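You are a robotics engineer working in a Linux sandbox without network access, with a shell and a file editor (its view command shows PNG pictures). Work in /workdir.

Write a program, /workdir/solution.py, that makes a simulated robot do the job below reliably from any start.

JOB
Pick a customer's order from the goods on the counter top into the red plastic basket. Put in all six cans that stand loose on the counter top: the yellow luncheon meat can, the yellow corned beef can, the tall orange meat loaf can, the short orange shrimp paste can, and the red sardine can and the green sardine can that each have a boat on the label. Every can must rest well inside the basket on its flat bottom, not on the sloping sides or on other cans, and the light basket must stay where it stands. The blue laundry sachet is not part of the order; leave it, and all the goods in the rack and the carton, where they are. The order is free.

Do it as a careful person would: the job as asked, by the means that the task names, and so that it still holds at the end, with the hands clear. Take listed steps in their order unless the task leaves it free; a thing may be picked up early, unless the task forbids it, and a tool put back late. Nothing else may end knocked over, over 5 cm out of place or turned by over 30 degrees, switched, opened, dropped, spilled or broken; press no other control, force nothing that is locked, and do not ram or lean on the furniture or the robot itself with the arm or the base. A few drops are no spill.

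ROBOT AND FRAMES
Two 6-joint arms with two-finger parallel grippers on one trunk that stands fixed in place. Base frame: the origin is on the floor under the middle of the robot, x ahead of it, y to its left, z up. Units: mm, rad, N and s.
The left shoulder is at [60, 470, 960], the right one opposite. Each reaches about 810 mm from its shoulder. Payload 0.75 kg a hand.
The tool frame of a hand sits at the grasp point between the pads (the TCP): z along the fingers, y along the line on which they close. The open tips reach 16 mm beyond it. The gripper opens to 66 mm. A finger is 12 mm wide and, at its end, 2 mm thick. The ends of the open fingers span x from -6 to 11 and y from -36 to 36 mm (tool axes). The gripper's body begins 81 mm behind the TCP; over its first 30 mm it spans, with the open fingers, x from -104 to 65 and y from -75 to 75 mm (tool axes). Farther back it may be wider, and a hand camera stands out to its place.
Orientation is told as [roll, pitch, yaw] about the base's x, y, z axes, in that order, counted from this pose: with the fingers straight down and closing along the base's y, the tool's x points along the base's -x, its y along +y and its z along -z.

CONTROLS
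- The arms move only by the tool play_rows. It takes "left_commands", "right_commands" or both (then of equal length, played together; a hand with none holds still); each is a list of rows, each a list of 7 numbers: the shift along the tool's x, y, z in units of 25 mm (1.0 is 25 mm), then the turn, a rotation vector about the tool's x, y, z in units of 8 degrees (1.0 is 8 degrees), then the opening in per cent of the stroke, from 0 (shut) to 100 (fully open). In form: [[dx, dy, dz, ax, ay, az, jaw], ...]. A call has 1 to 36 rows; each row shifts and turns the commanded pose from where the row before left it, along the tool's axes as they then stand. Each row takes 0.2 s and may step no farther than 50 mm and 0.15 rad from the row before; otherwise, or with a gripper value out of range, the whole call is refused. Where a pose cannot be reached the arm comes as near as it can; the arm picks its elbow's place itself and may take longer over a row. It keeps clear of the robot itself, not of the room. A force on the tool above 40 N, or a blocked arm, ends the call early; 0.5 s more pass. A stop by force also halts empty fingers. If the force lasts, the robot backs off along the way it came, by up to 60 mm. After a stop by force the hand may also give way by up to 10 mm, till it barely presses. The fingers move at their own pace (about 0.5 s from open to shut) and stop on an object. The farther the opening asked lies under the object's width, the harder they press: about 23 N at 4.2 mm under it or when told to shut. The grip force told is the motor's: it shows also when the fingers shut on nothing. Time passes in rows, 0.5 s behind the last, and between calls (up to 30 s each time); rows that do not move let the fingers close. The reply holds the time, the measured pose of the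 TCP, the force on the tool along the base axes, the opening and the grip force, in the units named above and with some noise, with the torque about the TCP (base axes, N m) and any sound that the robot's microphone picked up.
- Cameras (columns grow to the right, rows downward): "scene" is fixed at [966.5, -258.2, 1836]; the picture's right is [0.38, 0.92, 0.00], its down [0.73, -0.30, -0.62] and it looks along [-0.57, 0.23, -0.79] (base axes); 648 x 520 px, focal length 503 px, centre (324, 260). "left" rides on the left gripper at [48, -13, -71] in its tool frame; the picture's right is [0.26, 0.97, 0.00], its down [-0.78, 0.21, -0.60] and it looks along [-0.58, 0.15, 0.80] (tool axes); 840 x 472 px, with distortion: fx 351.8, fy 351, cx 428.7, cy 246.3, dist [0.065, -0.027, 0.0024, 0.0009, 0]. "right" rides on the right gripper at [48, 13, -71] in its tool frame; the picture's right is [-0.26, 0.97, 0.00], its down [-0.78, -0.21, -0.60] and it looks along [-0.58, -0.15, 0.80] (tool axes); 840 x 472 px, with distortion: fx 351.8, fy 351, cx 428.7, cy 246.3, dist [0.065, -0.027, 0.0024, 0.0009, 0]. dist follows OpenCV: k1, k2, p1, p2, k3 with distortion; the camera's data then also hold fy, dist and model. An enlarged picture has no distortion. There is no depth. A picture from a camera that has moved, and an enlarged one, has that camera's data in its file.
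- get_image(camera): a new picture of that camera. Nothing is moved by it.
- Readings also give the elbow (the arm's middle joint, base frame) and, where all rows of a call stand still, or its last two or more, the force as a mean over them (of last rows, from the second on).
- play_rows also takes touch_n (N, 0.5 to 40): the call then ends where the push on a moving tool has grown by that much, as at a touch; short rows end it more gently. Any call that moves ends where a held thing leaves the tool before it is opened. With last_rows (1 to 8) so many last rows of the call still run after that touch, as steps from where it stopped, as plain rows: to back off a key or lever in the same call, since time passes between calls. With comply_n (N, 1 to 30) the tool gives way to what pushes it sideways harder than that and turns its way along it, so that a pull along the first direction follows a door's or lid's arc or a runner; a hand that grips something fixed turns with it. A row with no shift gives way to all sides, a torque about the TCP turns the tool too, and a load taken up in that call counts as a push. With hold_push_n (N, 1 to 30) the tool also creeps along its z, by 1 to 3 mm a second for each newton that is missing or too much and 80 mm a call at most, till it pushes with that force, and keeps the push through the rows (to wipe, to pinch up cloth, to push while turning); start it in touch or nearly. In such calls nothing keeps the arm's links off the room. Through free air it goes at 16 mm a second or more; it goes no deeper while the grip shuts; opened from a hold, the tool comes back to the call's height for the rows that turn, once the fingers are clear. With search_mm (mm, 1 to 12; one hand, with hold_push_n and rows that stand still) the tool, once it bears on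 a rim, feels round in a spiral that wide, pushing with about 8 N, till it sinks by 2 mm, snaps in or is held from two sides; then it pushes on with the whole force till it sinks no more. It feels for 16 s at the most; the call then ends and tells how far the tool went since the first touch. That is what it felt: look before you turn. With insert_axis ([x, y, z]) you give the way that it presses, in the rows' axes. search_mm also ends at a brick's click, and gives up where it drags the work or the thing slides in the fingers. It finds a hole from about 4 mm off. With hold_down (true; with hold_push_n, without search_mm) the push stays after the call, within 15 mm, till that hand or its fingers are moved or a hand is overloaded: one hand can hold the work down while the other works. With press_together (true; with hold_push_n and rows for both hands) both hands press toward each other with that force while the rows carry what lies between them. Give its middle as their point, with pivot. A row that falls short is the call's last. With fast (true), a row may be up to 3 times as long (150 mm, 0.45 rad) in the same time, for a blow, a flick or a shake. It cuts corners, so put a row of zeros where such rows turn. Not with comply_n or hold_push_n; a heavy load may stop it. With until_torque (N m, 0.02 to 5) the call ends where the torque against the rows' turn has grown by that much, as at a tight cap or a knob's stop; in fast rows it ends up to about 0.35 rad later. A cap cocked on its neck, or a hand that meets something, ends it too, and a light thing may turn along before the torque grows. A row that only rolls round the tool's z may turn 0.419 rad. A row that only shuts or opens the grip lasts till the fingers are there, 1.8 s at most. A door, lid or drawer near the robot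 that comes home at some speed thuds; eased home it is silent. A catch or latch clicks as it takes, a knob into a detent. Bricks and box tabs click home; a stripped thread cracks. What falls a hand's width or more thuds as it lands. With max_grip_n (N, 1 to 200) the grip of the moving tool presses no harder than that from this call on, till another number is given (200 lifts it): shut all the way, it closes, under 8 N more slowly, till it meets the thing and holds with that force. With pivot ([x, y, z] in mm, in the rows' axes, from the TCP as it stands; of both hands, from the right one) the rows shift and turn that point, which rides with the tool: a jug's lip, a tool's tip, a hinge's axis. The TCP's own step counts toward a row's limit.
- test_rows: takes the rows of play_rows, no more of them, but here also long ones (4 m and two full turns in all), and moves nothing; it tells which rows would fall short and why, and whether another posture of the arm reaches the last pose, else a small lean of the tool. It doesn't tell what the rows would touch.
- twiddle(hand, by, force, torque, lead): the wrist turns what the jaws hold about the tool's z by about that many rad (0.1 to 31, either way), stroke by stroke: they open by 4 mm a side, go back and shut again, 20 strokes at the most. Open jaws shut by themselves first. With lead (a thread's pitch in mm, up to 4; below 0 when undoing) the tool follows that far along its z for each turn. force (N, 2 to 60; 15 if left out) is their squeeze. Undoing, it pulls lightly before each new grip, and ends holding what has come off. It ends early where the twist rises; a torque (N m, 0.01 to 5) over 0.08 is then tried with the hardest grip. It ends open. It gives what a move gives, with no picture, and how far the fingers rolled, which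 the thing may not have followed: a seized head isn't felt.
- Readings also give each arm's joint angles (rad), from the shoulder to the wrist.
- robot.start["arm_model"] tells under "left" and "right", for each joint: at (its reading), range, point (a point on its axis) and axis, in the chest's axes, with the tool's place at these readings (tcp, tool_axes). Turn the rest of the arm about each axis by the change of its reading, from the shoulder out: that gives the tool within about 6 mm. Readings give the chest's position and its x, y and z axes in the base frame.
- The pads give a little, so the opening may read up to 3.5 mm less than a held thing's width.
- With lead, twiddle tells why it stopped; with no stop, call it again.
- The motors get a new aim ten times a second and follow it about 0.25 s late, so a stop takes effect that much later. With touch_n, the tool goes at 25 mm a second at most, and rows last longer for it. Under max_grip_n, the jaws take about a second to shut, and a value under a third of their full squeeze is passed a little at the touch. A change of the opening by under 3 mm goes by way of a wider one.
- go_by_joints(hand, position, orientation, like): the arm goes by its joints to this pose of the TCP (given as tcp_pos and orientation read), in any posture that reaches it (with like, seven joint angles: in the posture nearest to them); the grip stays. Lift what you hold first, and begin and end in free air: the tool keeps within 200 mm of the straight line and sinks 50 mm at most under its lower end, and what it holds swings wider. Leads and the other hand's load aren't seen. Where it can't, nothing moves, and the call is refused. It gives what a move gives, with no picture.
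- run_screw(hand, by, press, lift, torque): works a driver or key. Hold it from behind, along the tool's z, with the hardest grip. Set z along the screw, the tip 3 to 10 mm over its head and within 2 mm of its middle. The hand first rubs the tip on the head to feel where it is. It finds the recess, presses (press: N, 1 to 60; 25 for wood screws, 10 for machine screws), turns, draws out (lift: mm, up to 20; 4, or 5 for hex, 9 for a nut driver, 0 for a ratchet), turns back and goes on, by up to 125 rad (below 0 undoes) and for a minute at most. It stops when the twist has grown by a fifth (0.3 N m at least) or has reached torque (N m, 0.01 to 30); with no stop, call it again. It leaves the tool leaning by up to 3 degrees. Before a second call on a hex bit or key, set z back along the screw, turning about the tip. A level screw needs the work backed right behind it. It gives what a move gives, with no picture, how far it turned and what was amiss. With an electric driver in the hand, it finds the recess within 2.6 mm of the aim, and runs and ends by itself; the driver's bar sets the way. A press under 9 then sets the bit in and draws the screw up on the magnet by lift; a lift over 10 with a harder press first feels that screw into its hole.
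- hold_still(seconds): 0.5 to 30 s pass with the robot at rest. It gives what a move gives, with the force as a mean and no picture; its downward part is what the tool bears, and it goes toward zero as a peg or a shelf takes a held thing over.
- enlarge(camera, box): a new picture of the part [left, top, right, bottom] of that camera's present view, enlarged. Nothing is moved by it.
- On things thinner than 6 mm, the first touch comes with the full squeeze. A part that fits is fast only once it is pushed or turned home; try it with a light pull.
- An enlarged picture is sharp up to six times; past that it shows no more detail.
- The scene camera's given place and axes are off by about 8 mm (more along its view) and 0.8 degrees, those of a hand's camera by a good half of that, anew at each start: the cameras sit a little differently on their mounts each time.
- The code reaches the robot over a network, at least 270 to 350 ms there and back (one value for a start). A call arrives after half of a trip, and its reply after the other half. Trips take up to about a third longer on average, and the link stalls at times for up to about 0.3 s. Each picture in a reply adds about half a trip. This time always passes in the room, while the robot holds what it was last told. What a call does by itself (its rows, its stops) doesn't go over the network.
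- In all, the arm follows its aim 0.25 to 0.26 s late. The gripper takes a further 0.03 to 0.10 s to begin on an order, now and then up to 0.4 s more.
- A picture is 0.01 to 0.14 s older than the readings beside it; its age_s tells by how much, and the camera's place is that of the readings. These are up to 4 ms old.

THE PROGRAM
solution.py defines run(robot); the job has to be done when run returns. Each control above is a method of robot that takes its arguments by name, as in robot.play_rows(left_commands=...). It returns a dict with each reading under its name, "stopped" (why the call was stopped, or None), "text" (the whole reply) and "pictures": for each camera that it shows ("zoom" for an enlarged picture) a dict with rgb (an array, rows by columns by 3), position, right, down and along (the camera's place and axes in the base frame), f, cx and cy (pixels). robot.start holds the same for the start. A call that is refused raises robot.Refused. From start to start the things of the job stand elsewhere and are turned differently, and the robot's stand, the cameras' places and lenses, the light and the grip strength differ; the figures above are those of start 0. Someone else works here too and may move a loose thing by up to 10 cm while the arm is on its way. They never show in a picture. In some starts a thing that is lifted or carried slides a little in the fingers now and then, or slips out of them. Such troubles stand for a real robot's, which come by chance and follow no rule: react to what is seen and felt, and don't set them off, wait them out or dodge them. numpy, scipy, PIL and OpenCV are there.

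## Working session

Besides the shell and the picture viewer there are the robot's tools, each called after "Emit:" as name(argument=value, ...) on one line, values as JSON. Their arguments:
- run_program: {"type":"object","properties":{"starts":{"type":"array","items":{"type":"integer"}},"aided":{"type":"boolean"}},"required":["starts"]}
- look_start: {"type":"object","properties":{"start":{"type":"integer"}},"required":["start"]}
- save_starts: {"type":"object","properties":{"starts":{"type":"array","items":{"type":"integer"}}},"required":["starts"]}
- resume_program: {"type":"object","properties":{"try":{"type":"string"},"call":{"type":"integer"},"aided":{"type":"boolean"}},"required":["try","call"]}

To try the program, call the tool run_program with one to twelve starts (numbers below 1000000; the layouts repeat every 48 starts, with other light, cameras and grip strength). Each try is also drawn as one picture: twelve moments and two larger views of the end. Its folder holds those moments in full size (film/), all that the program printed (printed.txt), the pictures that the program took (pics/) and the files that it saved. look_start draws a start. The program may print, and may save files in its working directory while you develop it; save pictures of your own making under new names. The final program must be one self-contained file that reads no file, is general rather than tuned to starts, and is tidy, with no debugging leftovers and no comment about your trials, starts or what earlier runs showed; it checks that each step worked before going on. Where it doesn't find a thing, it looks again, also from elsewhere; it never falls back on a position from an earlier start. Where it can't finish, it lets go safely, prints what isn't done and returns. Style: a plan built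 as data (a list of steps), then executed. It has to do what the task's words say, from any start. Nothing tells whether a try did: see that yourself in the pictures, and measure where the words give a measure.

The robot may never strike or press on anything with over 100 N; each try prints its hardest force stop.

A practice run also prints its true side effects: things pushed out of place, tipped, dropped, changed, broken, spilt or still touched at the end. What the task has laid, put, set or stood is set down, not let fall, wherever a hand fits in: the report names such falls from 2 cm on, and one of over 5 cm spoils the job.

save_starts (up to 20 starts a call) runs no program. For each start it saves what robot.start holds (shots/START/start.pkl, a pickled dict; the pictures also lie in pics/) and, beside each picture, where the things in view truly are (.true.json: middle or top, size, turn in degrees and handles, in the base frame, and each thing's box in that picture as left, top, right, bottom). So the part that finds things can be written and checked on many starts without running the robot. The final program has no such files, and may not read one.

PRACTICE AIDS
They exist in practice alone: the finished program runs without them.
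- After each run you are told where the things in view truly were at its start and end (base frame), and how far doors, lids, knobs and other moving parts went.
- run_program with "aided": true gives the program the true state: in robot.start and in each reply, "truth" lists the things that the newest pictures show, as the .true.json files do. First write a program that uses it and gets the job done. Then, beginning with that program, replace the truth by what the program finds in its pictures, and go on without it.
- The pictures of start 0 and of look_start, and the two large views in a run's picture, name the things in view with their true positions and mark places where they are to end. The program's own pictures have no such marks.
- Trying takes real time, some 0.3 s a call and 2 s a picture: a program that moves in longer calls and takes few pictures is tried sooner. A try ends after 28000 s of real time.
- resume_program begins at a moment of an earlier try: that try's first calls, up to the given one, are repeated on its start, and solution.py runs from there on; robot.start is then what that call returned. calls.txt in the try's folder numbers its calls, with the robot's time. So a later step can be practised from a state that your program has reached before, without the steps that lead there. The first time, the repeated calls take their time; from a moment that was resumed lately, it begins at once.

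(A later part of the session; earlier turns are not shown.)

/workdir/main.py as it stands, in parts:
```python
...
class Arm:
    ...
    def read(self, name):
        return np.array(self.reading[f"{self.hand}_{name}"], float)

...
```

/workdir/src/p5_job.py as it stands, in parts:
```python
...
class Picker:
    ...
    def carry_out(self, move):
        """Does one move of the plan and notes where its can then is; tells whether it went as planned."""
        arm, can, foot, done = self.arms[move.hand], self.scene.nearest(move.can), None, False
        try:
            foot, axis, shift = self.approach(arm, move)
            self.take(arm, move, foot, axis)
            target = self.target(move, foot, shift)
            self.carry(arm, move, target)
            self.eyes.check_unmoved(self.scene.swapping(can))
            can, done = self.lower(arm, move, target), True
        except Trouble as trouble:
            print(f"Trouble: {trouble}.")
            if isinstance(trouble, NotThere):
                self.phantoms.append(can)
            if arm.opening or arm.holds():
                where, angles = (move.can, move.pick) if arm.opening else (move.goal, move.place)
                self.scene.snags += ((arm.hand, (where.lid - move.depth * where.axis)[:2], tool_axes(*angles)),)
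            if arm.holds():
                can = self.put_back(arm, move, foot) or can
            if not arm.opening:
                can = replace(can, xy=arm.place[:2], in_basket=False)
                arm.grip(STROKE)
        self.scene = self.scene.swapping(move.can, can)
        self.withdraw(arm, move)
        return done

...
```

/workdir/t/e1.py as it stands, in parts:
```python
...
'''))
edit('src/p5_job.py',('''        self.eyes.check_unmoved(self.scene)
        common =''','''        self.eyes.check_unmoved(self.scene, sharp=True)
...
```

```bash
cd /workdir && cat src/p4_arm.py src/p3c_eyes.py
```

```text
# ---------------------------------------------------------------- moving

def read_pose(reading, hand):
    turn = Rotation.from_euler("xyz", reading[f"{hand}_orientation"]).as_matrix()
    return np.array(reading[f"{hand}_tcp_pos"], float), turn @ tool_axes(0, 0)


class Arm:
    """Steers a point that rides with the tool: the TCP, or the foot of a held can.

    `pose` is the TCP and the tool angles last aimed at; `wish` holds those angles as they were
    asked for, before any leaning out for reach.
    """

    def __init__(self, robot, hand):
        self.robot, self.hand, self.reading = robot, hand, robot.start
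        self.offsets = np.zeros(3)      # how far the wrist joints truly stand from their readings
        self.point, self.load_axis = np.zeros(3), np.zeros(3)
        self.opening = STROKE
        self.start_afresh()

    def read(self, name):
        return np.array(self.reading[f"{self.hand}_{name}"], float)

    @property
    def tcp(self):
        return flexed(self.hand, *read_pose(self.reading, self.hand), self.offsets)[0]

    @property
    def axes(self):
        return flexed(self.hand, *read_pose(self.reading, self.hand), self.offsets)[1]

    @property
    def place(self):
        """Where the steered point is, by the readings."""
        return self.tcp + self.axes @ self.point

    @property
    def aim(self):
        """Where the steered point is meant to be."""
        return self.pose[0] + tool_axes(*self.pose[1]) @ self.point

    @property
    def span(self):
        return length(posture(self.hand, *read_pose(self.reading, self.hand))[1])

    def holds(self):
        return self.opening == 0 and 2 * CAN_R - 8 < self.read("grip_width") < 2 * CAN_R + 4

    def bear(self, foot, axis):
        """From now on steers the foot of a can, which the fingers keep midway between them."""
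        self.point, self.load_axis = (foot - self.tcp) @ self.axes * (1, 0, 1), unit(axis @ self.axes * (1, 0, 1))

    def clear_z(self, angles):
        """The height of the steered point at which the hand and its load pass over everything."""
        axes = tool_axes(*angles)
        lowest = ((hand_points(STROKE, 9.0) - self.point) @ axes[2]).min() - 10
        return HOVER_Z + max(-lowest, CAN_R * length((axes @ self.load_axis)[:2]))

    def unwound(self, angles, place):
        ahead = bearing(self.hand, place)
        return np.r_[ahead + wrap(angles[0] - ahead), angles[1:]]

    def start_afresh(self):
        """Sets the command to the pose that is read, so that later rows start from a known one."""
        self.command, self.wish = read_pose(self.reading, self.hand), self.unwound(tool_angles(self.axes), self.tcp)
        self.pose, self.bends, self.lag = (self.tcp, self.wish), self.hinges(*self.command)[0], np.zeros(2)
        with suppress(self.robot.Refused):
            self.reading = self.robot.go_by_joints(
                hand=self.hand, position=self.command[0].tolist(), orientation=self.read("orientation").tolist(),
                like=self.read("joint angles").tolist())

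    def hinges(self, tcp, axes):
        """The angles of shoulder and elbow in a pose, the elbow's place and the axis of both."""
        elbow, wrist, side = posture(self.hand, tcp, axes)
        upper, fore = (np.arctan2(dot(np.cross(UP, link), side), link[2]) for link in (elbow, wrist - elbow))
        return np.array([upper, (fore - upper) % (2 * np.pi)]), SHOULDER[self.hand] + elbow, side

    def leaning_out(self, place, angles):
        """The pose that has the point at a place, leaning out no more than the reach needs."""
        yaw, tilt, roll = angles
        tilts = tilt + np.radians(np.arange(0, 25, 0.25)) * np.sign(np.cos(yaw - bearing(self.hand, place)) + tilt)
        axes = tool_axes(yaw, tilts, roll)
        tcps = place - axes @ self.point
        wrists = posture(self.hand, tcps, axes)[1]
        best = np.maximum(length(wrists), REACH).argmin()
        excess = max(length(wrists[best]) - REACH - 4, 0)
        return tcps[best] - excess * unit(wrists[best]), np.array([yaw, tilts[best], roll])

    def path(self, place, angles, speed):
        """Poses on the way to a place, one for each row. A long way is an arc round the shoulder."""
        shoulder, start = SHOULDER[self.hand][:2], self.aim
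        polar = [(length(end[:2] - shoulder), bearing(self.hand, end), end[2]) for end in (start, place)]
        far = length(np.subtract(*polar) * (1, max(polar)[0], 1))
        share = np.linspace(0, 1, int(max(far / (0.2 * speed), length(angles - self.wish) / 0.09)) + 2)[1:, None]
        share -= 0.5 * np.sin(2 * np.pi * share) / (2 * np.pi)
        out, way, z = (polar[0] + share * np.subtract(polar[1], polar[0])).T
        places = at_height(shoulder + out[:, None] * heading(way), z) if far > 130 else start + share * (place - start)
        return [self.leaning_out(*pose) for pose in zip(places, self.wish + share * (angles - self.wish))]

    def leading(self, tcp, angles):
        """The command for a pose. Shoulder and elbow trail theirs, by more when they lift."""
        tcp, axes = flexed(self.hand, tcp, tool_axes(*angles), -self.offsets)
        bends, elbow, side = self.hinges(tcp, axes)
        reach = length(tcp[:2] - SHOULDER[self.hand][:2]) / 1000
        least = np.array([0.003, 0.0]) + self.holds() * reach * np.array([0.012, 0.006])
        most = least + (0.007 + 0.06 * reach, 0.014)
        self.bends, self.lag = bends, np.clip(self.lag - 10 * (bends - self.bends), least, most)
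        for centre, lag in ((elbow, self.lag[1]), (SHOULDER[self.hand], self.lag[0])):
            lift = rotation(-lag * side)
            tcp, axes = centre + lift @ (tcp - centre), lift @ axes
        return tcp, axes

    def rows_to(self, pose):
        (tcp, axes), self.command, self.pose = self.command, self.leading(*pose), pose
        shift, turn = self.command[0] - tcp, Rotation.from_matrix(axes.T @ self.command[1]).as_rotvec()
        parts = int(max(length(shift) / 48, length(turn) / 0.145)) + 1
        return [np.r_[(axes @ rotation(turn * k / parts)).T @ shift / parts / 25, turn / parts / np.radians(8),
                      100 * self.opening / STROKE].tolist() for k in range(parts)]

    def play(self, poses):
        """Plays the poses as rows; returns why the arm stopped early, or None."""
        rows = [row for pose in poses for row in self.rows_to(pose)]
        for first in range(0, len(rows), 36):
            try:
                self.reading = self.robot.play_rows(**{f"{self.hand}_commands": rows[first:first + 36]})
                stopped = self.reading["stopped"] or next((key for key in self.reading if "out of reach" in key), None)
            except self.robot.Refused as refusal:
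                stopped = str(refusal)
            if stopped:
                self.start_afresh()
                return stopped
        return None

    def grip(self, opening):
        self.opening, self.point, self.load_axis = opening, np.zeros(3), np.zeros(3)
        if self.play([self.pose] * 2):
            self.play([self.pose] * 2)

    def go(self, place, angles=None, speed=150):
        """Moves the steered point. At full stretch friction alone can stop the arm, so there it goes on."""
        angles = self.wish if angles is None else self.unwound(angles, place)
        holding, nearest, patience = self.holds(), np.inf, 3
        while patience:
            poses, self.wish = self.path(place, angles, speed), angles
            stopped = self.play(poses)
            if holding and not self.holds():
                raise Trouble("the can slipped out of the fingers")
            gap = length(place - self.place) + 100 * length(angles - self.wish)
            if not stopped or gap < 10:
                self.wish = angles
                return
            patience = patience - (gap > nearest - 8) if self.span > REACH - 25 else 0
            nearest, speed = min(nearest, gap), min(speed, 60)
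        raise Stopped(f"the {self.hand} arm was stopped: {stopped}")

    def creep(self, place, angles=None, speed=45):
        """A short move near things, aimed off by what the arm missed last time."""
        self.go(place + np.clip(self.aim - self.place, -5, 5), angles, speed)

    def rise(self, z):
        """Straight up, till the readings show that height."""
        for _ in range(3):
            if self.place[2] < z - 6:
                self.go(self.aim + UP * (z - self.place[2]), speed=90)

    def sink(self, place, speed=45):
        """Down to a place; tells whether it got there. Friction yields to a second push, a solid thing does not."""
        with suppress(Stopped):
            self.creep(place, speed=speed)
            for _ in range(3):
                height = self.place[2]
                if height > place[2] + 16:
                    self.go(self.aim - 12 * UP, speed=25)
                if self.place[2] > height - 4:
                    break
        return self.place[2] < place[2] + 19

    def overlook(self, point, z):
        """Holds the open hand at a height, with a point in the clear part of its camera's picture."""
        yaw, tilts = bearing(self.hand, point), np.arange(-0.3, 0.9, 0.02)
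        axes = tool_axes(yaw, tilts)
        camera = axes @ CAMERA
        back = (z + camera[:, 2] - point[2]) * np.tan(tilts + 0.42)
        tcps = at_height(point[:2] - back[:, None] * heading(yaw) - camera[:, :2], z)
        cramped = dot(tcps[:, :2] - SHOULDER[self.hand][:2], heading(yaw)) < 215
        best = (abs(tilts - 0.3) + np.maximum(stretch(self.hand, tcps, axes) - REACH + 25, 0) + 100 * cramped).argmin()
        self.go(tcps[best], np.array([yaw, tilts[best], 0]), speed=220)

    def park(self):
        """Up and aside, over the robot's own base and out of the scene camera's way."""
        yaw = -1.45 if self.hand == "left" else 1.45
        persist(self.rise, self.clear_z(self.wish) + 25)
        persist(self.go, np.r_[SHOULDER[self.hand][:2] + 215 * heading(yaw), PARK_Z], np.array([yaw, 0.1, 0]), 220)
        self.start_afresh()


class Eyes:
    """Takes the pictures, and keeps what is known of how the cameras truly sit."""

    def __init__(self, robot, arms, rng):
        self.robot, self.rng = robot, rng
        self.shift = np.zeros(3)                                # of the scene camera
        self.drift = {hand: np.zeros(3) for hand in HANDS}      # from surveyed places to an arm's readings
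        self.mounts = {}
        for hand, arm in arms.items():
            view = View(robot.start["pictures"][hand])
            tcp, axes = read_pose(robot.start, hand)
            view.carry(axes.T, -tcp @ axes)
            shift, _ = best_fit(3, partial(finger_score, view), np.zeros(3), (6, 6, 6), 3.5, rng)
            self.mounts[hand] = view.position + shift, view.axes

    def scene_view(self, sharp=True):
        """The scene camera's view; a sharp one is put together from its enlarged quarters."""
        picture = self.robot.get_image(camera="scene")["pictures"]["scene"]
        if sharp:
            whole = np.float32(picture["rgb"])
            high, wide = whole.shape[0] // 2, whole.shape[1] // 2
            rgb = np.zeros((4 * high, 4 * wide, 3), np.float32)
            for top, left in product((high, 0), (wide, 0)):
                picture = self.robot.enlarge(camera="scene", box=[left, top, left + wide, top + high])["pictures"]["zoom"]
                part = np.float32(picture["rgb"])
                gain = np.median((whole[top:top + high, left:left + wide] + 1) / (part[::2, ::2] + 1))
                rgb[2 * top:2 * (top + high), 2 * left:2 * (left + wide)] = part * gain
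            picture = {**picture, "rgb": rgb}
        view = View(picture)
        view.position += self.shift
        return view

    def hand_view(self, arm):
        """A hand camera's view, placed by the arm's readings, with the fingers blanked out."""
        view = View(self.robot.get_image(camera=arm.hand)["pictures"][arm.hand])
        view.position, view.axes = self.mounts[arm.hand]
        for finger in finger_edges(arm.read("grip_width"), 62):
            view.ignore(finger.reshape(-1, 3))
        view.carry(arm.axes, arm.tcp)
        return view

    def level_view(self, arm):
        """A hand's view from high up, levelled by the room's edges, and the turn that this took."""
        view, wrist = self.hand_view(arm), arm.tcp - HAND * arm.axes[:, 2]
        turn = view.levelling()
        view.carry(turn, wrist - turn @ wrist - self.drift[arm.hand])
        return view, turn

    def calibrate(self, arm, basket):
        """From a look at the basket, learns how far a hand is from where its readings put it."""
        view, turn = self.level_view(arm)
        pose, value = best_fit(3, partial(basket_score, view), np.r_[basket, 0], (9, 9, 0.05, 6),
                               view.scale(at_height(basket[:2], RIM_Z)), self.rng, rounds=18)
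        if value < 0.35:
            raise NotThere(f"the {arm.hand} hand does not see the basket")
        arm.offsets += np.linalg.solve(wrist_axes(arm.hand, arm.tcp, arm.axes).T, Rotation.from_matrix(turn).as_rotvec())
        self.drift[arm.hand] += at_height(pose[:2] - basket[:2], 0)
        view.position -= np.r_[pose[:2] - basket[:2], pose[3]]
        return view

    def follow_basket(self, view, scene, slack):
        """The scene with the basket, and what it holds, where a view shows it to be more than `slack` off."""
        pose = find_basket(view, 0.5, self.rng)
        if pose is None:
            return scene
        turn = wrap(2 * (pose[2] - scene.basket[2])) / 2
        if length(pose[:2] - scene.basket[:2]) + 20 * abs(turn) < slack:
            return scene
        cans = [replace(can, xy=pose[:2] + turned(can.xy - scene.basket[:2], turn)) if can.in_basket else can
                for can in scene.cans]
        return replace(scene, basket=pose[:3], cans=cans)

    def check_unmoved(self, scene, sharp=False):
        view = self.scene_view(sharp)
        if self.follow_basket(view, scene, 5 if sharp else 14) is not scene:
            raise Trouble("the basket has been moved")
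        for can in scene.cans:
            if not can.in_basket and shows(view, can, "bare") > 0.75:
                raise Trouble(f"the {can.kind} can has been moved")

    def locate(self, arm, can, lid, axis, doubt, least=0.36):
        """The lid and the axis of a can before an open hand. A can found to lie the other way is marked so."""
        view, sway = self.hand_view(arm), (0.03, 0.03, 0.001) if can.upright else (0.07, 0.07, 0.02)
        finds = [pinpoint(view, can, lid, axis, (doubt, doubt, 4), sway, self.rng)]
        if finds[0][2] < 0.55:
            finds.append(pinpoint(view, can, lid, axis, (14, 14, 6), sway, self.rng))
        lid, axis, clearness = max(finds, key=lambda found: found[2])
        if clearness < least:
            raise NotThere(f"the {arm.hand} hand does not see the {can.kind} can")
        if not can.upright and not can.ends_known:
            right = ends_are_right(view, lid, axis, can.height)
            can.ends_known = right is not None
            if can.ends_known and not right:
                can.lying += np.pi
                raise Trouble(f"the {can.kind} can lies the other way round")
        return lid, axis

    def follow_load(self, arm, can):
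        """Brings the held can's pose in the fingers up to date, where it is clearly seen to have slid or turned."""
        view, axis = self.hand_view(arm), arm.axes @ arm.load_axis
        held = arm.place + can.height * axis
        lid, seen, clearness = pinpoint(view, can, held, axis, (2.5, 2.5, 9), 0.04 - 0.03 * abs(axis), self.rng)
        slide = (lid - can.height * seen - arm.place)[2]
        if clearness > CLEAR and abs(slide) > 3.5:
            arm.bear(arm.place + slide * UP, axis if axis[2] > 0.7 else seen)
        elif clearness < 0.5:
            turns = rotation(np.linspace(-0.5, 0.5, 5)[:, None] * arm.axes[:, 1])
            finds = [pinpoint(view, can, arm.tcp + turn @ (held - arm.tcp), turn @ axis, (5, 5, 18),
                              0.08 - 0.05 * abs(axis), self.rng) for turn in turns]
            lid, seen, clearness = max(finds, key=lambda found: found[2])
            if clearness > CLEAR:
                arm.bear(lid - can.height * seen, seen)
```

```bash
cd /workdir && python - <<'E'
p='src/p5_job.py'
s=open(p).read()
s=s.replace('''    except Trouble as trouble:
        print(f"Given up''','''    except (Trouble, robot.Refused) as trouble:
        print(f"Given up''')
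open(p,'w').write(s)
E
sh build.sh; cat src/p2a_plan.py src/p2b_awkward.py; python -m pyflakes main.py 2>&1 | head
```

```text
# ---------------------------------------------------------------- planning

TILTS = np.radians([10, 20, 28, 35, 41, 47, 53])
YAWS = np.radians(np.arange(-120, 121, 10))
RELEASE = 60.0              # opening for letting go in the basket
HOVER_Z = CARTON_Z + 14     # of a carried can's foot
SLOT_CELL = 3.0
RELAY_COST = 0.25
OVERLAP = 3.2               # the most that the model of a hand may cut into the model of a thing
TOO_RISKY = 1.5
HOPELESS = 100.0


def risk(gap):
    return np.exp(np.minimum(-gap / 4.0, 8)).astype(np.float32)


def snag_cost(scene, hand, xy, axes):
    """A cost on poses like those in which a move has gone wrong."""
    return sum(0.4 * np.exp(-(length(xy - place) / 35) ** 2 - (3 - (axes * bad).sum((-2, -1))) / 0.16)
               for which, place, bad in scene.snags if which == hand)


def reach_cost(scene, hand, xy, z, height):
    """Cost (..., tilt, yaw) of gripping at z and of holding the can high over that place."""
    xy, tilt, yaw = xy[..., None, None, :], TILTS[:, None], YAWS[None, :]
    low = stretch(hand, at_height(xy, z), tool_axes(yaw, tilt))
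    arm, lean = height - GRIP_DEPTH, np.radians(10)
    high = stretch(hand, at_height(xy - heading(yaw) * arm * np.sin(lean), HOVER_Z + arm), tool_axes(yaw, tilt + lean))
    askew = abs(wrap(yaw - bearing(hand, xy)))
    return np.float32(0.3 * risk((REACH - low) * 0.5) + 0.15 * risk((REACH - high) * 0.5) + 0.01 * askew ** 2
                      + (askew > 1.7) + 0.05 * (tilt - 0.5) ** 2 + snag_cost(scene, hand, xy, tool_axes(yaw, tilt)))


def gap_cost(xy, z, opening, posts, radius, top):
    """Cost (..., tilt, yaw) of a hand's nearness to posts."""
    gaps = [[hand_gap(xy, z, yaw, tilt, opening, posts, radius, top) for yaw in YAWS] for tilt in TILTS]
    return 0.5 * risk(np.moveaxis(np.array(gaps), (0, 1), (-2, -1)))


def counter_cost(scene, xy, height):
    """Cost (..., hand, tilt, yaw) of an open hand at a can on the counter, other cans apart."""
    z = COUNTER_Z + height - GRIP_DEPTH
    cost = gap_cost(xy, z, STROKE, oval(scene.basket, RIM_AXES, 72), RIM_R, HANDLE_Z)
    if scene.carton is not None:
        cost = cost + gap_cost(xy, z, STROKE, carton_posts(scene.carton), 2.0, CARTON_Z)
    return np.stack([cost + reach_cost(scene, hand, xy, z, height) for hand in HANDS], -3)


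def neighbour_cost(xy, height, other):
    """Cost (..., 1, tilt, yaw) of a can and an open hand near another can."""
    ends = np.array([other.lid, other.foot])[:, :2]
    cost = gap_cost(xy, COUNTER_Z + height - GRIP_DEPTH, STROKE, ends, CAN_R, other.top)
    return (cost + risk(length(xy[..., None, :] - ends).min(-1) - 2 * CAN_R)[..., None, None])[..., None, :, :]


@lru_cache(None)
def packing_cost(height, other_height):
    """Cost (dx, dy, tilt, yaw) of standing a can beside another one in the basket."""
    offset = grid(np.arange(-50, 51), np.arange(-50, 51)).reshape(101, 101, 2) * SLOT_CELL
    cost = gap_cost(offset, height - GRIP_DEPTH, RELEASE, np.zeros((1, 2)), CAN_R, other_height)
    return cost + risk(length(offset) - 2 * CAN_R)[..., None, None]


def basket_cost(scene):
    """The grid of places in the basket, and the cost (place, hand, tilt, yaw) for either height."""
    basket, cells = scene.basket, grid(np.arange(-32, 33), np.arange(-32, 33)).astype(int)
    wall = depth_inside(basket, FLOOR_AXES, basket[:2] + cells * SLOT_CELL) - CAN_R
    inside = wall > 5
    index = np.where(inside, np.cumsum(inside) - 1, -1).reshape(65, 65)
    xy, costs = basket[:2] + cells[inside] * SLOT_CELL, {}
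    for height in (TALL, SHORT):
        z = FLOOR_Z + height - GRIP_DEPTH
        cost = gap_cost(xy, z, RELEASE, oval(basket, RIM_AXES, 72), RIM_R, HANDLE_Z - 3)
        cost += 1.5 * risk(wall[inside])[:, None, None]
        costs[height] = np.stack([cost + reach_cost(scene, hand, xy, z, height) for hand in HANDS], 1)
    return cells[inside], index, costs


class Planner:
    """Finds the order, hands, grips and places that keep the widest gaps all round.

    Cans that are not ready to be taken, or not found yet, come last and only have a place kept for them.
    """

    def __init__(self, scene, ready, rng):
        self.scene, self.ready, self.rng = scene, ready, rng
        self.cans = (ready + [can for can in scene.cans if can not in ready and not can.in_basket]
                     + [Can(kind, np.zeros(2)) for kind in lacking(scene.cans)])
        self.cells, self.index, costs = basket_cost(scene)
        self.short = np.array([can.height == SHORT for can in self.cans], int)
        self.pair = np.array([[packing_cost(a, b) for b in (TALL, SHORT)] for a in (TALL, SHORT)])
        self.slot = np.array([costs[TALL], costs[SHORT]])
        for can in (can for can in scene.cans if can.in_basket):
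            for end in (can.lid, can.foot)[:2 - can.upright]:
                cell = np.rint((end[:2] - scene.basket[:2]) / SLOT_CELL).astype(int)
                dx, dy = np.clip(self.cells - cell + 50, 0, 100).T
                self.slot += self.pair[:, int(can.top < RIM_Z), dx, dy][:, :, None]
        # pick[can, cans still there as bits] is the cost (hand, tilt, yaw) of taking that can.
        there = np.arange(2 ** len(self.cans))
        self.pick = np.zeros((len(self.cans), len(there), 2, len(TILTS), len(YAWS)), np.float32)
        self.pick[len(ready):, there % 2 ** len(ready) > 0] = HOPELESS
        for i, can in enumerate(ready):
            self.pick[i] = counter_cost(scene, can.xy, can.height)
            for j, other in enumerate(self.cans):
                if j != i:
                    self.pick[i, there >> j & 1 == 1] += neighbour_cost(can.xy, can.height, other)
        spots, cost = free_spots(replace(scene, cans=[]))
        self.spots, self.spot_cost = np.vstack([spots, ready[0].xy]), np.r_[cost, HOPELESS]
        self.at_spots = {height: [counter_cost(scene, self.spots, height)]
                         + [neighbour_cost(self.spots, height, other) for other in self.cans]
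                         for height in {can.height for can in ready}}
        self.fetch = self.pick.min(-1)
        for i, left in product(range(len(ready)), there):
            if left >> i & 1:
                self.fetch[i, left] = np.minimum(self.fetch[i, left], self.relays(i, left)[1].min(0))

    def relays(self, i, left):
        """A can may first be set on a free spot, to change the hand or the grip.

        Returns the cost (spot, hand, tilt, yaw) of a hand there, and that (spot, hand, tilt) of fetching the can so.
        """
        fixed, *others = self.at_spots[self.cans[i].height]
        at_spot = fixed + sum(cost for j, cost in enumerate(others) if j != i and left >> j & 1)
        least = at_spot.min(-1)
        bringing = RELAY_COST + self.spot_cost + (least + self.pick[i, left].min(-1)).min((1, 2))
        return at_spot, least + bringing[:, None, None]

    def steps(self, order, slots):
        """For a batch of plans, yields each step's can, the cans left and the placing cost."""
        left = np.full(len(order), 2 ** len(self.cans) - 1)
        for k in range(len(self.cans)):
            can, beside = order[:, k], 0
            for j in range(k):
                dx, dy = np.clip(self.cells[slots[:, k]] - self.cells[slots[:, j]] + 50, 0, 100).T
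                beside = beside + self.pair[self.short[can], self.short[order[:, j]], dx, dy][:, None]
            yield can, left, self.slot[self.short[can], slots[:, k]] + beside
            left = left - 2 ** can

    def cost(self, order, slots):
        return sum((self.fetch[can, left] + place.min(-1)).min((1, 2))
                   for can, left, place in self.steps(order, slots))

    def vary(self, order, slots, spread):
        rng, rows, count = self.rng, np.arange(len(order)), len(self.cans)
        order, slots = order.copy(), slots.copy()
        a, b = rng.integers(count, size=(2, len(order)))
        for genes in (order, slots):
            swap = rows[rng.random(len(rows)) < 0.2]
            genes[swap, a[swap]], genes[swap, b[swap]] = genes[swap, b[swap]], genes[swap, a[swap]]
        jump = rng.normal(size=(*slots.shape, 2)) * (rng.random((*slots.shape, 1)) < 0.4)
        cell = np.rint(self.cells[slots] + jump * spread * rng.random((len(rows), 1, 1))).astype(int)
        moved = self.index[tuple(np.moveaxis(np.clip(cell + 32, 0, 64), -1, 0))]
        return order, np.where(moved < 0, slots, moved)

    def search(self, tribes=300):
        """Anneals many plans side by side; the worse half gives way to the better now and then."""
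        rng, count = self.rng, len(self.cans)
        order = np.argsort(rng.random((tribes, count)), 1)
        slots = rng.integers(len(self.cells), size=(tribes, count))
        cost, rounds = self.cost(order, slots), 120 * count
        for turn in range(rounds):
            heat = 1 - turn / rounds
            new_order, new_slots = self.vary(order, slots, 1.5 + 14 * heat ** 2)
            new_cost = self.cost(new_order, new_slots)
            take = new_cost < cost * np.exp(0.1 * heat * rng.exponential(size=tribes))
            order[take], slots[take], cost[take] = new_order[take], new_slots[take], new_cost[take]
            if turn % (rounds // 8) == rounds // 8 - 1:
                best = np.argsort(cost)[np.arange(tribes) % (tribes // 2)]
                order, slots, cost = order[best], slots[best], cost[best]
        best = cost.argmin()
        return order[best:best + 1], slots[best:best + 1]

    def plan(self):
        order, slots = self.search()
        moves = []
        for slot, ((i,), (left,), (place,)) in zip(slots[0], self.steps(order, slots)):
            can, pick = self.cans[i], self.pick[i, left]
            if can not in self.ready:
                break
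            goal = Can(can.kind, self.scene.basket[:2] + self.cells[slot] * SLOT_CELL, in_basket=True, packed=True)
            at_spot, relayed = self.relays(i, left)
            relayed = (relayed + place.min(-1)).min((1, 2))
            if relayed.min() < (pick.min(-1) + place.min(-1)).min():
                spot = relayed.argmin()
                moves.append(best_move(can, pick, replace(can, xy=self.spots[spot]), at_spot[spot]))
                can, pick = moves[-1].goal, at_spot[spot]
            moves.append(best_move(can, pick, goal, place))
        return moves


def best_move(can, pick, goal, place):
    """The move that costs least, given the costs (hand, tilt, yaw) at both of its ends."""
    hand, tilt = divmod((pick.min(-1) + place.min(-1)).argmin(), len(TILTS))
    first, last = (np.array([YAWS[end[hand, tilt].argmin()], TILTS[tilt], 0]) for end in (pick, place))
    return Move(HANDS[hand], can, first, goal, last)


def known_counter(scene):
    """The outline of what is surely counter: all between the things on it, and on to the line of the foremost."""
    spots = [can.xy for can in scene.cans] + [xy for xy in [scene.sachet] if xy is not None]
    points = np.vstack([oval(scene.basket, FLOOR_AXES, 24), *(oval(xy, CAN_R, 12) for xy in spots)])
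    front = grid([points[:, 0].min() + 10], [points[:, 1].min(), points[:, 1].max()])
    return cv2.convexHull(np.float32(np.vstack([points, front])))


def free_spots(scene):
    """Bare places on the counter, and a cost that is least far from other things and from its bounds."""
    spots = grid(np.arange(200, 760, 15), np.arange(-560, 700, 15))
    inside = np.array([cv2.pointPolygonTest(scene.bounds, tuple(spot), True) for spot in spots]) - CAN_R
    gap = np.minimum(clearance(scene, at_height(spots, RIM_Z)), clearance(scene, at_height(spots, COUNTER_Z + CAN_R)))
    if scene.sachet is not None:
        gap = np.minimum(gap, length(spots - scene.sachet) - 50)
    free = (inside > 0) & (gap > CAN_R + 20) & (depth_inside(scene.basket, RIM_AXES, spots) < 0)
    return spots[free], 0.05 * (np.exp(-inside / 30) + np.exp((CAN_R - gap) / 40))[free]


def slanting_cost(scene, tcp, axes, ground):
    """Cost (pose, hand) of an open hand that comes along its fingers to each of some poses."""
    tcp, fingers = np.broadcast_arrays(tcp, axes[..., 2])
    yaw, _, roll = tool_angles(axes).T
    costs = []
    for hand in HANDS:
        span = np.max([stretch(hand, tcp + way, axes) for way in (0, -90 * fingers, 50 * UP - 90 * fingers)], 0)
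        askew = abs(wrap(yaw - bearing(hand, tcp)))
        costs.append(risk((REACH - span) * 0.5) + 0.01 * askew ** 2 + HOPELESS * (askew > 2.4) + 0.2 * roll ** 2
                     + snag_cost(scene, hand, tcp[:, :2], axes))
    costs = np.stack(costs, -1)
    points = hand_points(STROKE, 9.0)
    doubt = 0.04 * np.maximum(length(points) - 40, 0)
    for i in np.flatnonzero(costs.min(-1) < TOO_RISKY):
        skin = tcp[i] + points @ axes[i].T
        gap = (skin[:, 2] - ground - doubt).min()
        if gap > -OVERLAP:
            way = skin - np.array([0, 25, 55, 90])[:, None, None] * fingers[i]
            near = way[..., 2] < CARTON_Z + 30
            gap = (clearance(scene, way[near]) - np.broadcast_to(doubt, near.shape)[near]).min(initial=gap + 2)
        costs[i] += 0.5 * risk(gap) + HOPELESS * (gap <= -OVERLAP)
    return costs


def grips(scene, can, tilts, depths, shies=(0,)):
    """Ways to grip a can across, best first: (cost, hand, tilt to its axis, depth, shy, tool angles)."""
    options = grid(np.radians(np.arange(-180, 180, 5 if can.upright else 10)), tilts, depths, shies)
    axes = turning(UP, can.axis) @ tool_axes(options[:, 0], options[:, 1])
    usable = (axes[:, 2, 2] < -0.25) & (abs(axes[:, 2, 1]) < 0.55)
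    options, axes = options[usable], axes[usable]
    depth, shy = options[:, 2:3], options[:, 3:]
    costs = slanting_cost(scene, can.lid - depth * can.axis - shy * axes[..., 2], axes, can.ground) + 0.02 * shy
    order = np.unravel_index(np.argsort(costs, None)[:(costs < TOO_RISKY).sum()], costs.shape)
    return [(costs[i, hand], HANDS[hand], *options[i, 1:], tool_angles(axes[i])) for i, hand in zip(*order)]


def open_spots(scene, count):
    """A few of the freest spots, spread over the counter."""
    spots, cost = free_spots(scene)
    for _ in range(count):
        if len(spots):
            best = spots[cost.argmin()]
            yield best
            apart = length(spots - best) > 60
            spots, cost = spots[apart], cost[apart]


def stand_up(scene, can):
    """A move that stands a stray can on a free spot, or else lays it so that this can be done next."""
    scene = scene.swapping(can)
    spots = np.array(list(open_spots(scene, 14)))
    rank, yaw = grid(np.arange(len(spots)), np.radians(np.arange(-180, 180, 20))).T
    xy, depths = spots[rank.astype(int)], (18, 30, 44) if can.height == TALL else (20, 27)

    @lru_cache(None)
    def holding(upright, tilt, depth, shy):
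        """For each of the places, the cost (place, hand) and the axes of a hand at the can."""
        goal = Can(can.kind, xy, lying=None if upright else yaw)
        axes = tool_axes(yaw, tilt) if upright else tool_axes(yaw + np.pi * (tilt < 0), tilt - np.sign(tilt) * np.pi / 2)
        tcp = goal.lid - depth * goal.axis - shy * axes[..., 2]
        return slanting_cost(scene, tcp, axes, COUNTER_Z) + 0.003 * rank[:, None], axes

    def best(upright, tilts, depths, later, least):
        move = None
        for cost, hand, tilt, depth, shy, pick in grips(scene, can, np.radians(np.r_[tilts, -tilts]), depths, (0, 8)):
            if cost < least:
                costs, axes = holding(upright, tilt, depth, shy)
                costs = cost + costs[:, HANDS.index(hand)] + later
                i = costs.argmin()
                if costs[i] < least:
                    goal = Can(can.kind, xy[i], lying=None if upright else yaw[i], ends_known=can.ends_known)
                    least, move = costs[i], Move(hand, can, pick, goal, tool_angles(axes[i]), depth, shy, slanting=True)
        return move

    def standing_next():
        ways = product(np.radians((44, 62, -53)), depths[:1], [0])
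        return np.min([holding(False, *way)[0] + holding(True, *way)[0].min(0) for way in ways], (0, 2))

    if not len(spots):
        return None
    return (best(True, np.arange(17, 81, 9), depths, 0, TOO_RISKY / 2)
            or not can.upright and best(False, np.arange(30, 151, 12), [can.height / 2], standing_next(), TOO_RISKY)
            or best(True, np.arange(17, 81, 9), depths, 0, 2 * TOO_RISKY))


def under_flap(scene, can, margin):
    ends = at_height(np.array([can.lid, can.foot])[:, :2], CARTON_Z)
    return scene.carton is not None and carton_gap(scene.carton, ends).min() < CAN_R + margin


def draw_out(scene, can):
    """A move that grips a can low down and draws it out from under the carton's flap."""
    scene = scene.swapping(can)
    tilts = np.arange(45, 82, 6) if can.upright else np.arange(-120, 121, 15)
    for _, hand, _, depth, shy, pick in grips(scene, can, np.radians(tilts), np.arange(24, 55, 6), (0, 10, 18)):
        axes, gaps = tool_axes(*pick), []
        for far in range(0, 161, 8):
            goal = replace(can, xy=can.xy - far * unit(axes[:2, 2]))
            gaps.append(clearance(scene, line(goal.foot, goal.lid, 5)[1:4]).min() - CAN_R)
            if not under_flap(scene, goal, 22):
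                tcp = goal.lid - depth * goal.axis - shy * axes[:, 2]
                cost = slanting_cost(scene, tcp, axes[None], COUNTER_Z)[0, HANDS.index(hand)]
                if cost < TOO_RISKY and min(gaps) > min(gaps[0], 5) - 1:
                    return Move(hand, can, pick, goal, pick, depth, shy, slanting=True, drawn=True)
                break
    return None


def make_plan(scene, rng):
    """The list of moves that packs the order, as far as it can be foreseen."""
    ready = []
    for can in (can for can in scene.cans if not can.packed):
        if under_flap(scene, can, 4):
            move = draw_out(scene, can)
        elif can.in_basket or not can.upright:
            move = stand_up(scene, can)
        else:
            move = ready.append(can)
        if move:
            return [move] + (make_plan(scene.swapping(can, move.goal), rng) if move.goal.upright else [])
    return Planner(scene, ready, rng).plan() if ready else []
python3.13: No module named pyflakes
```

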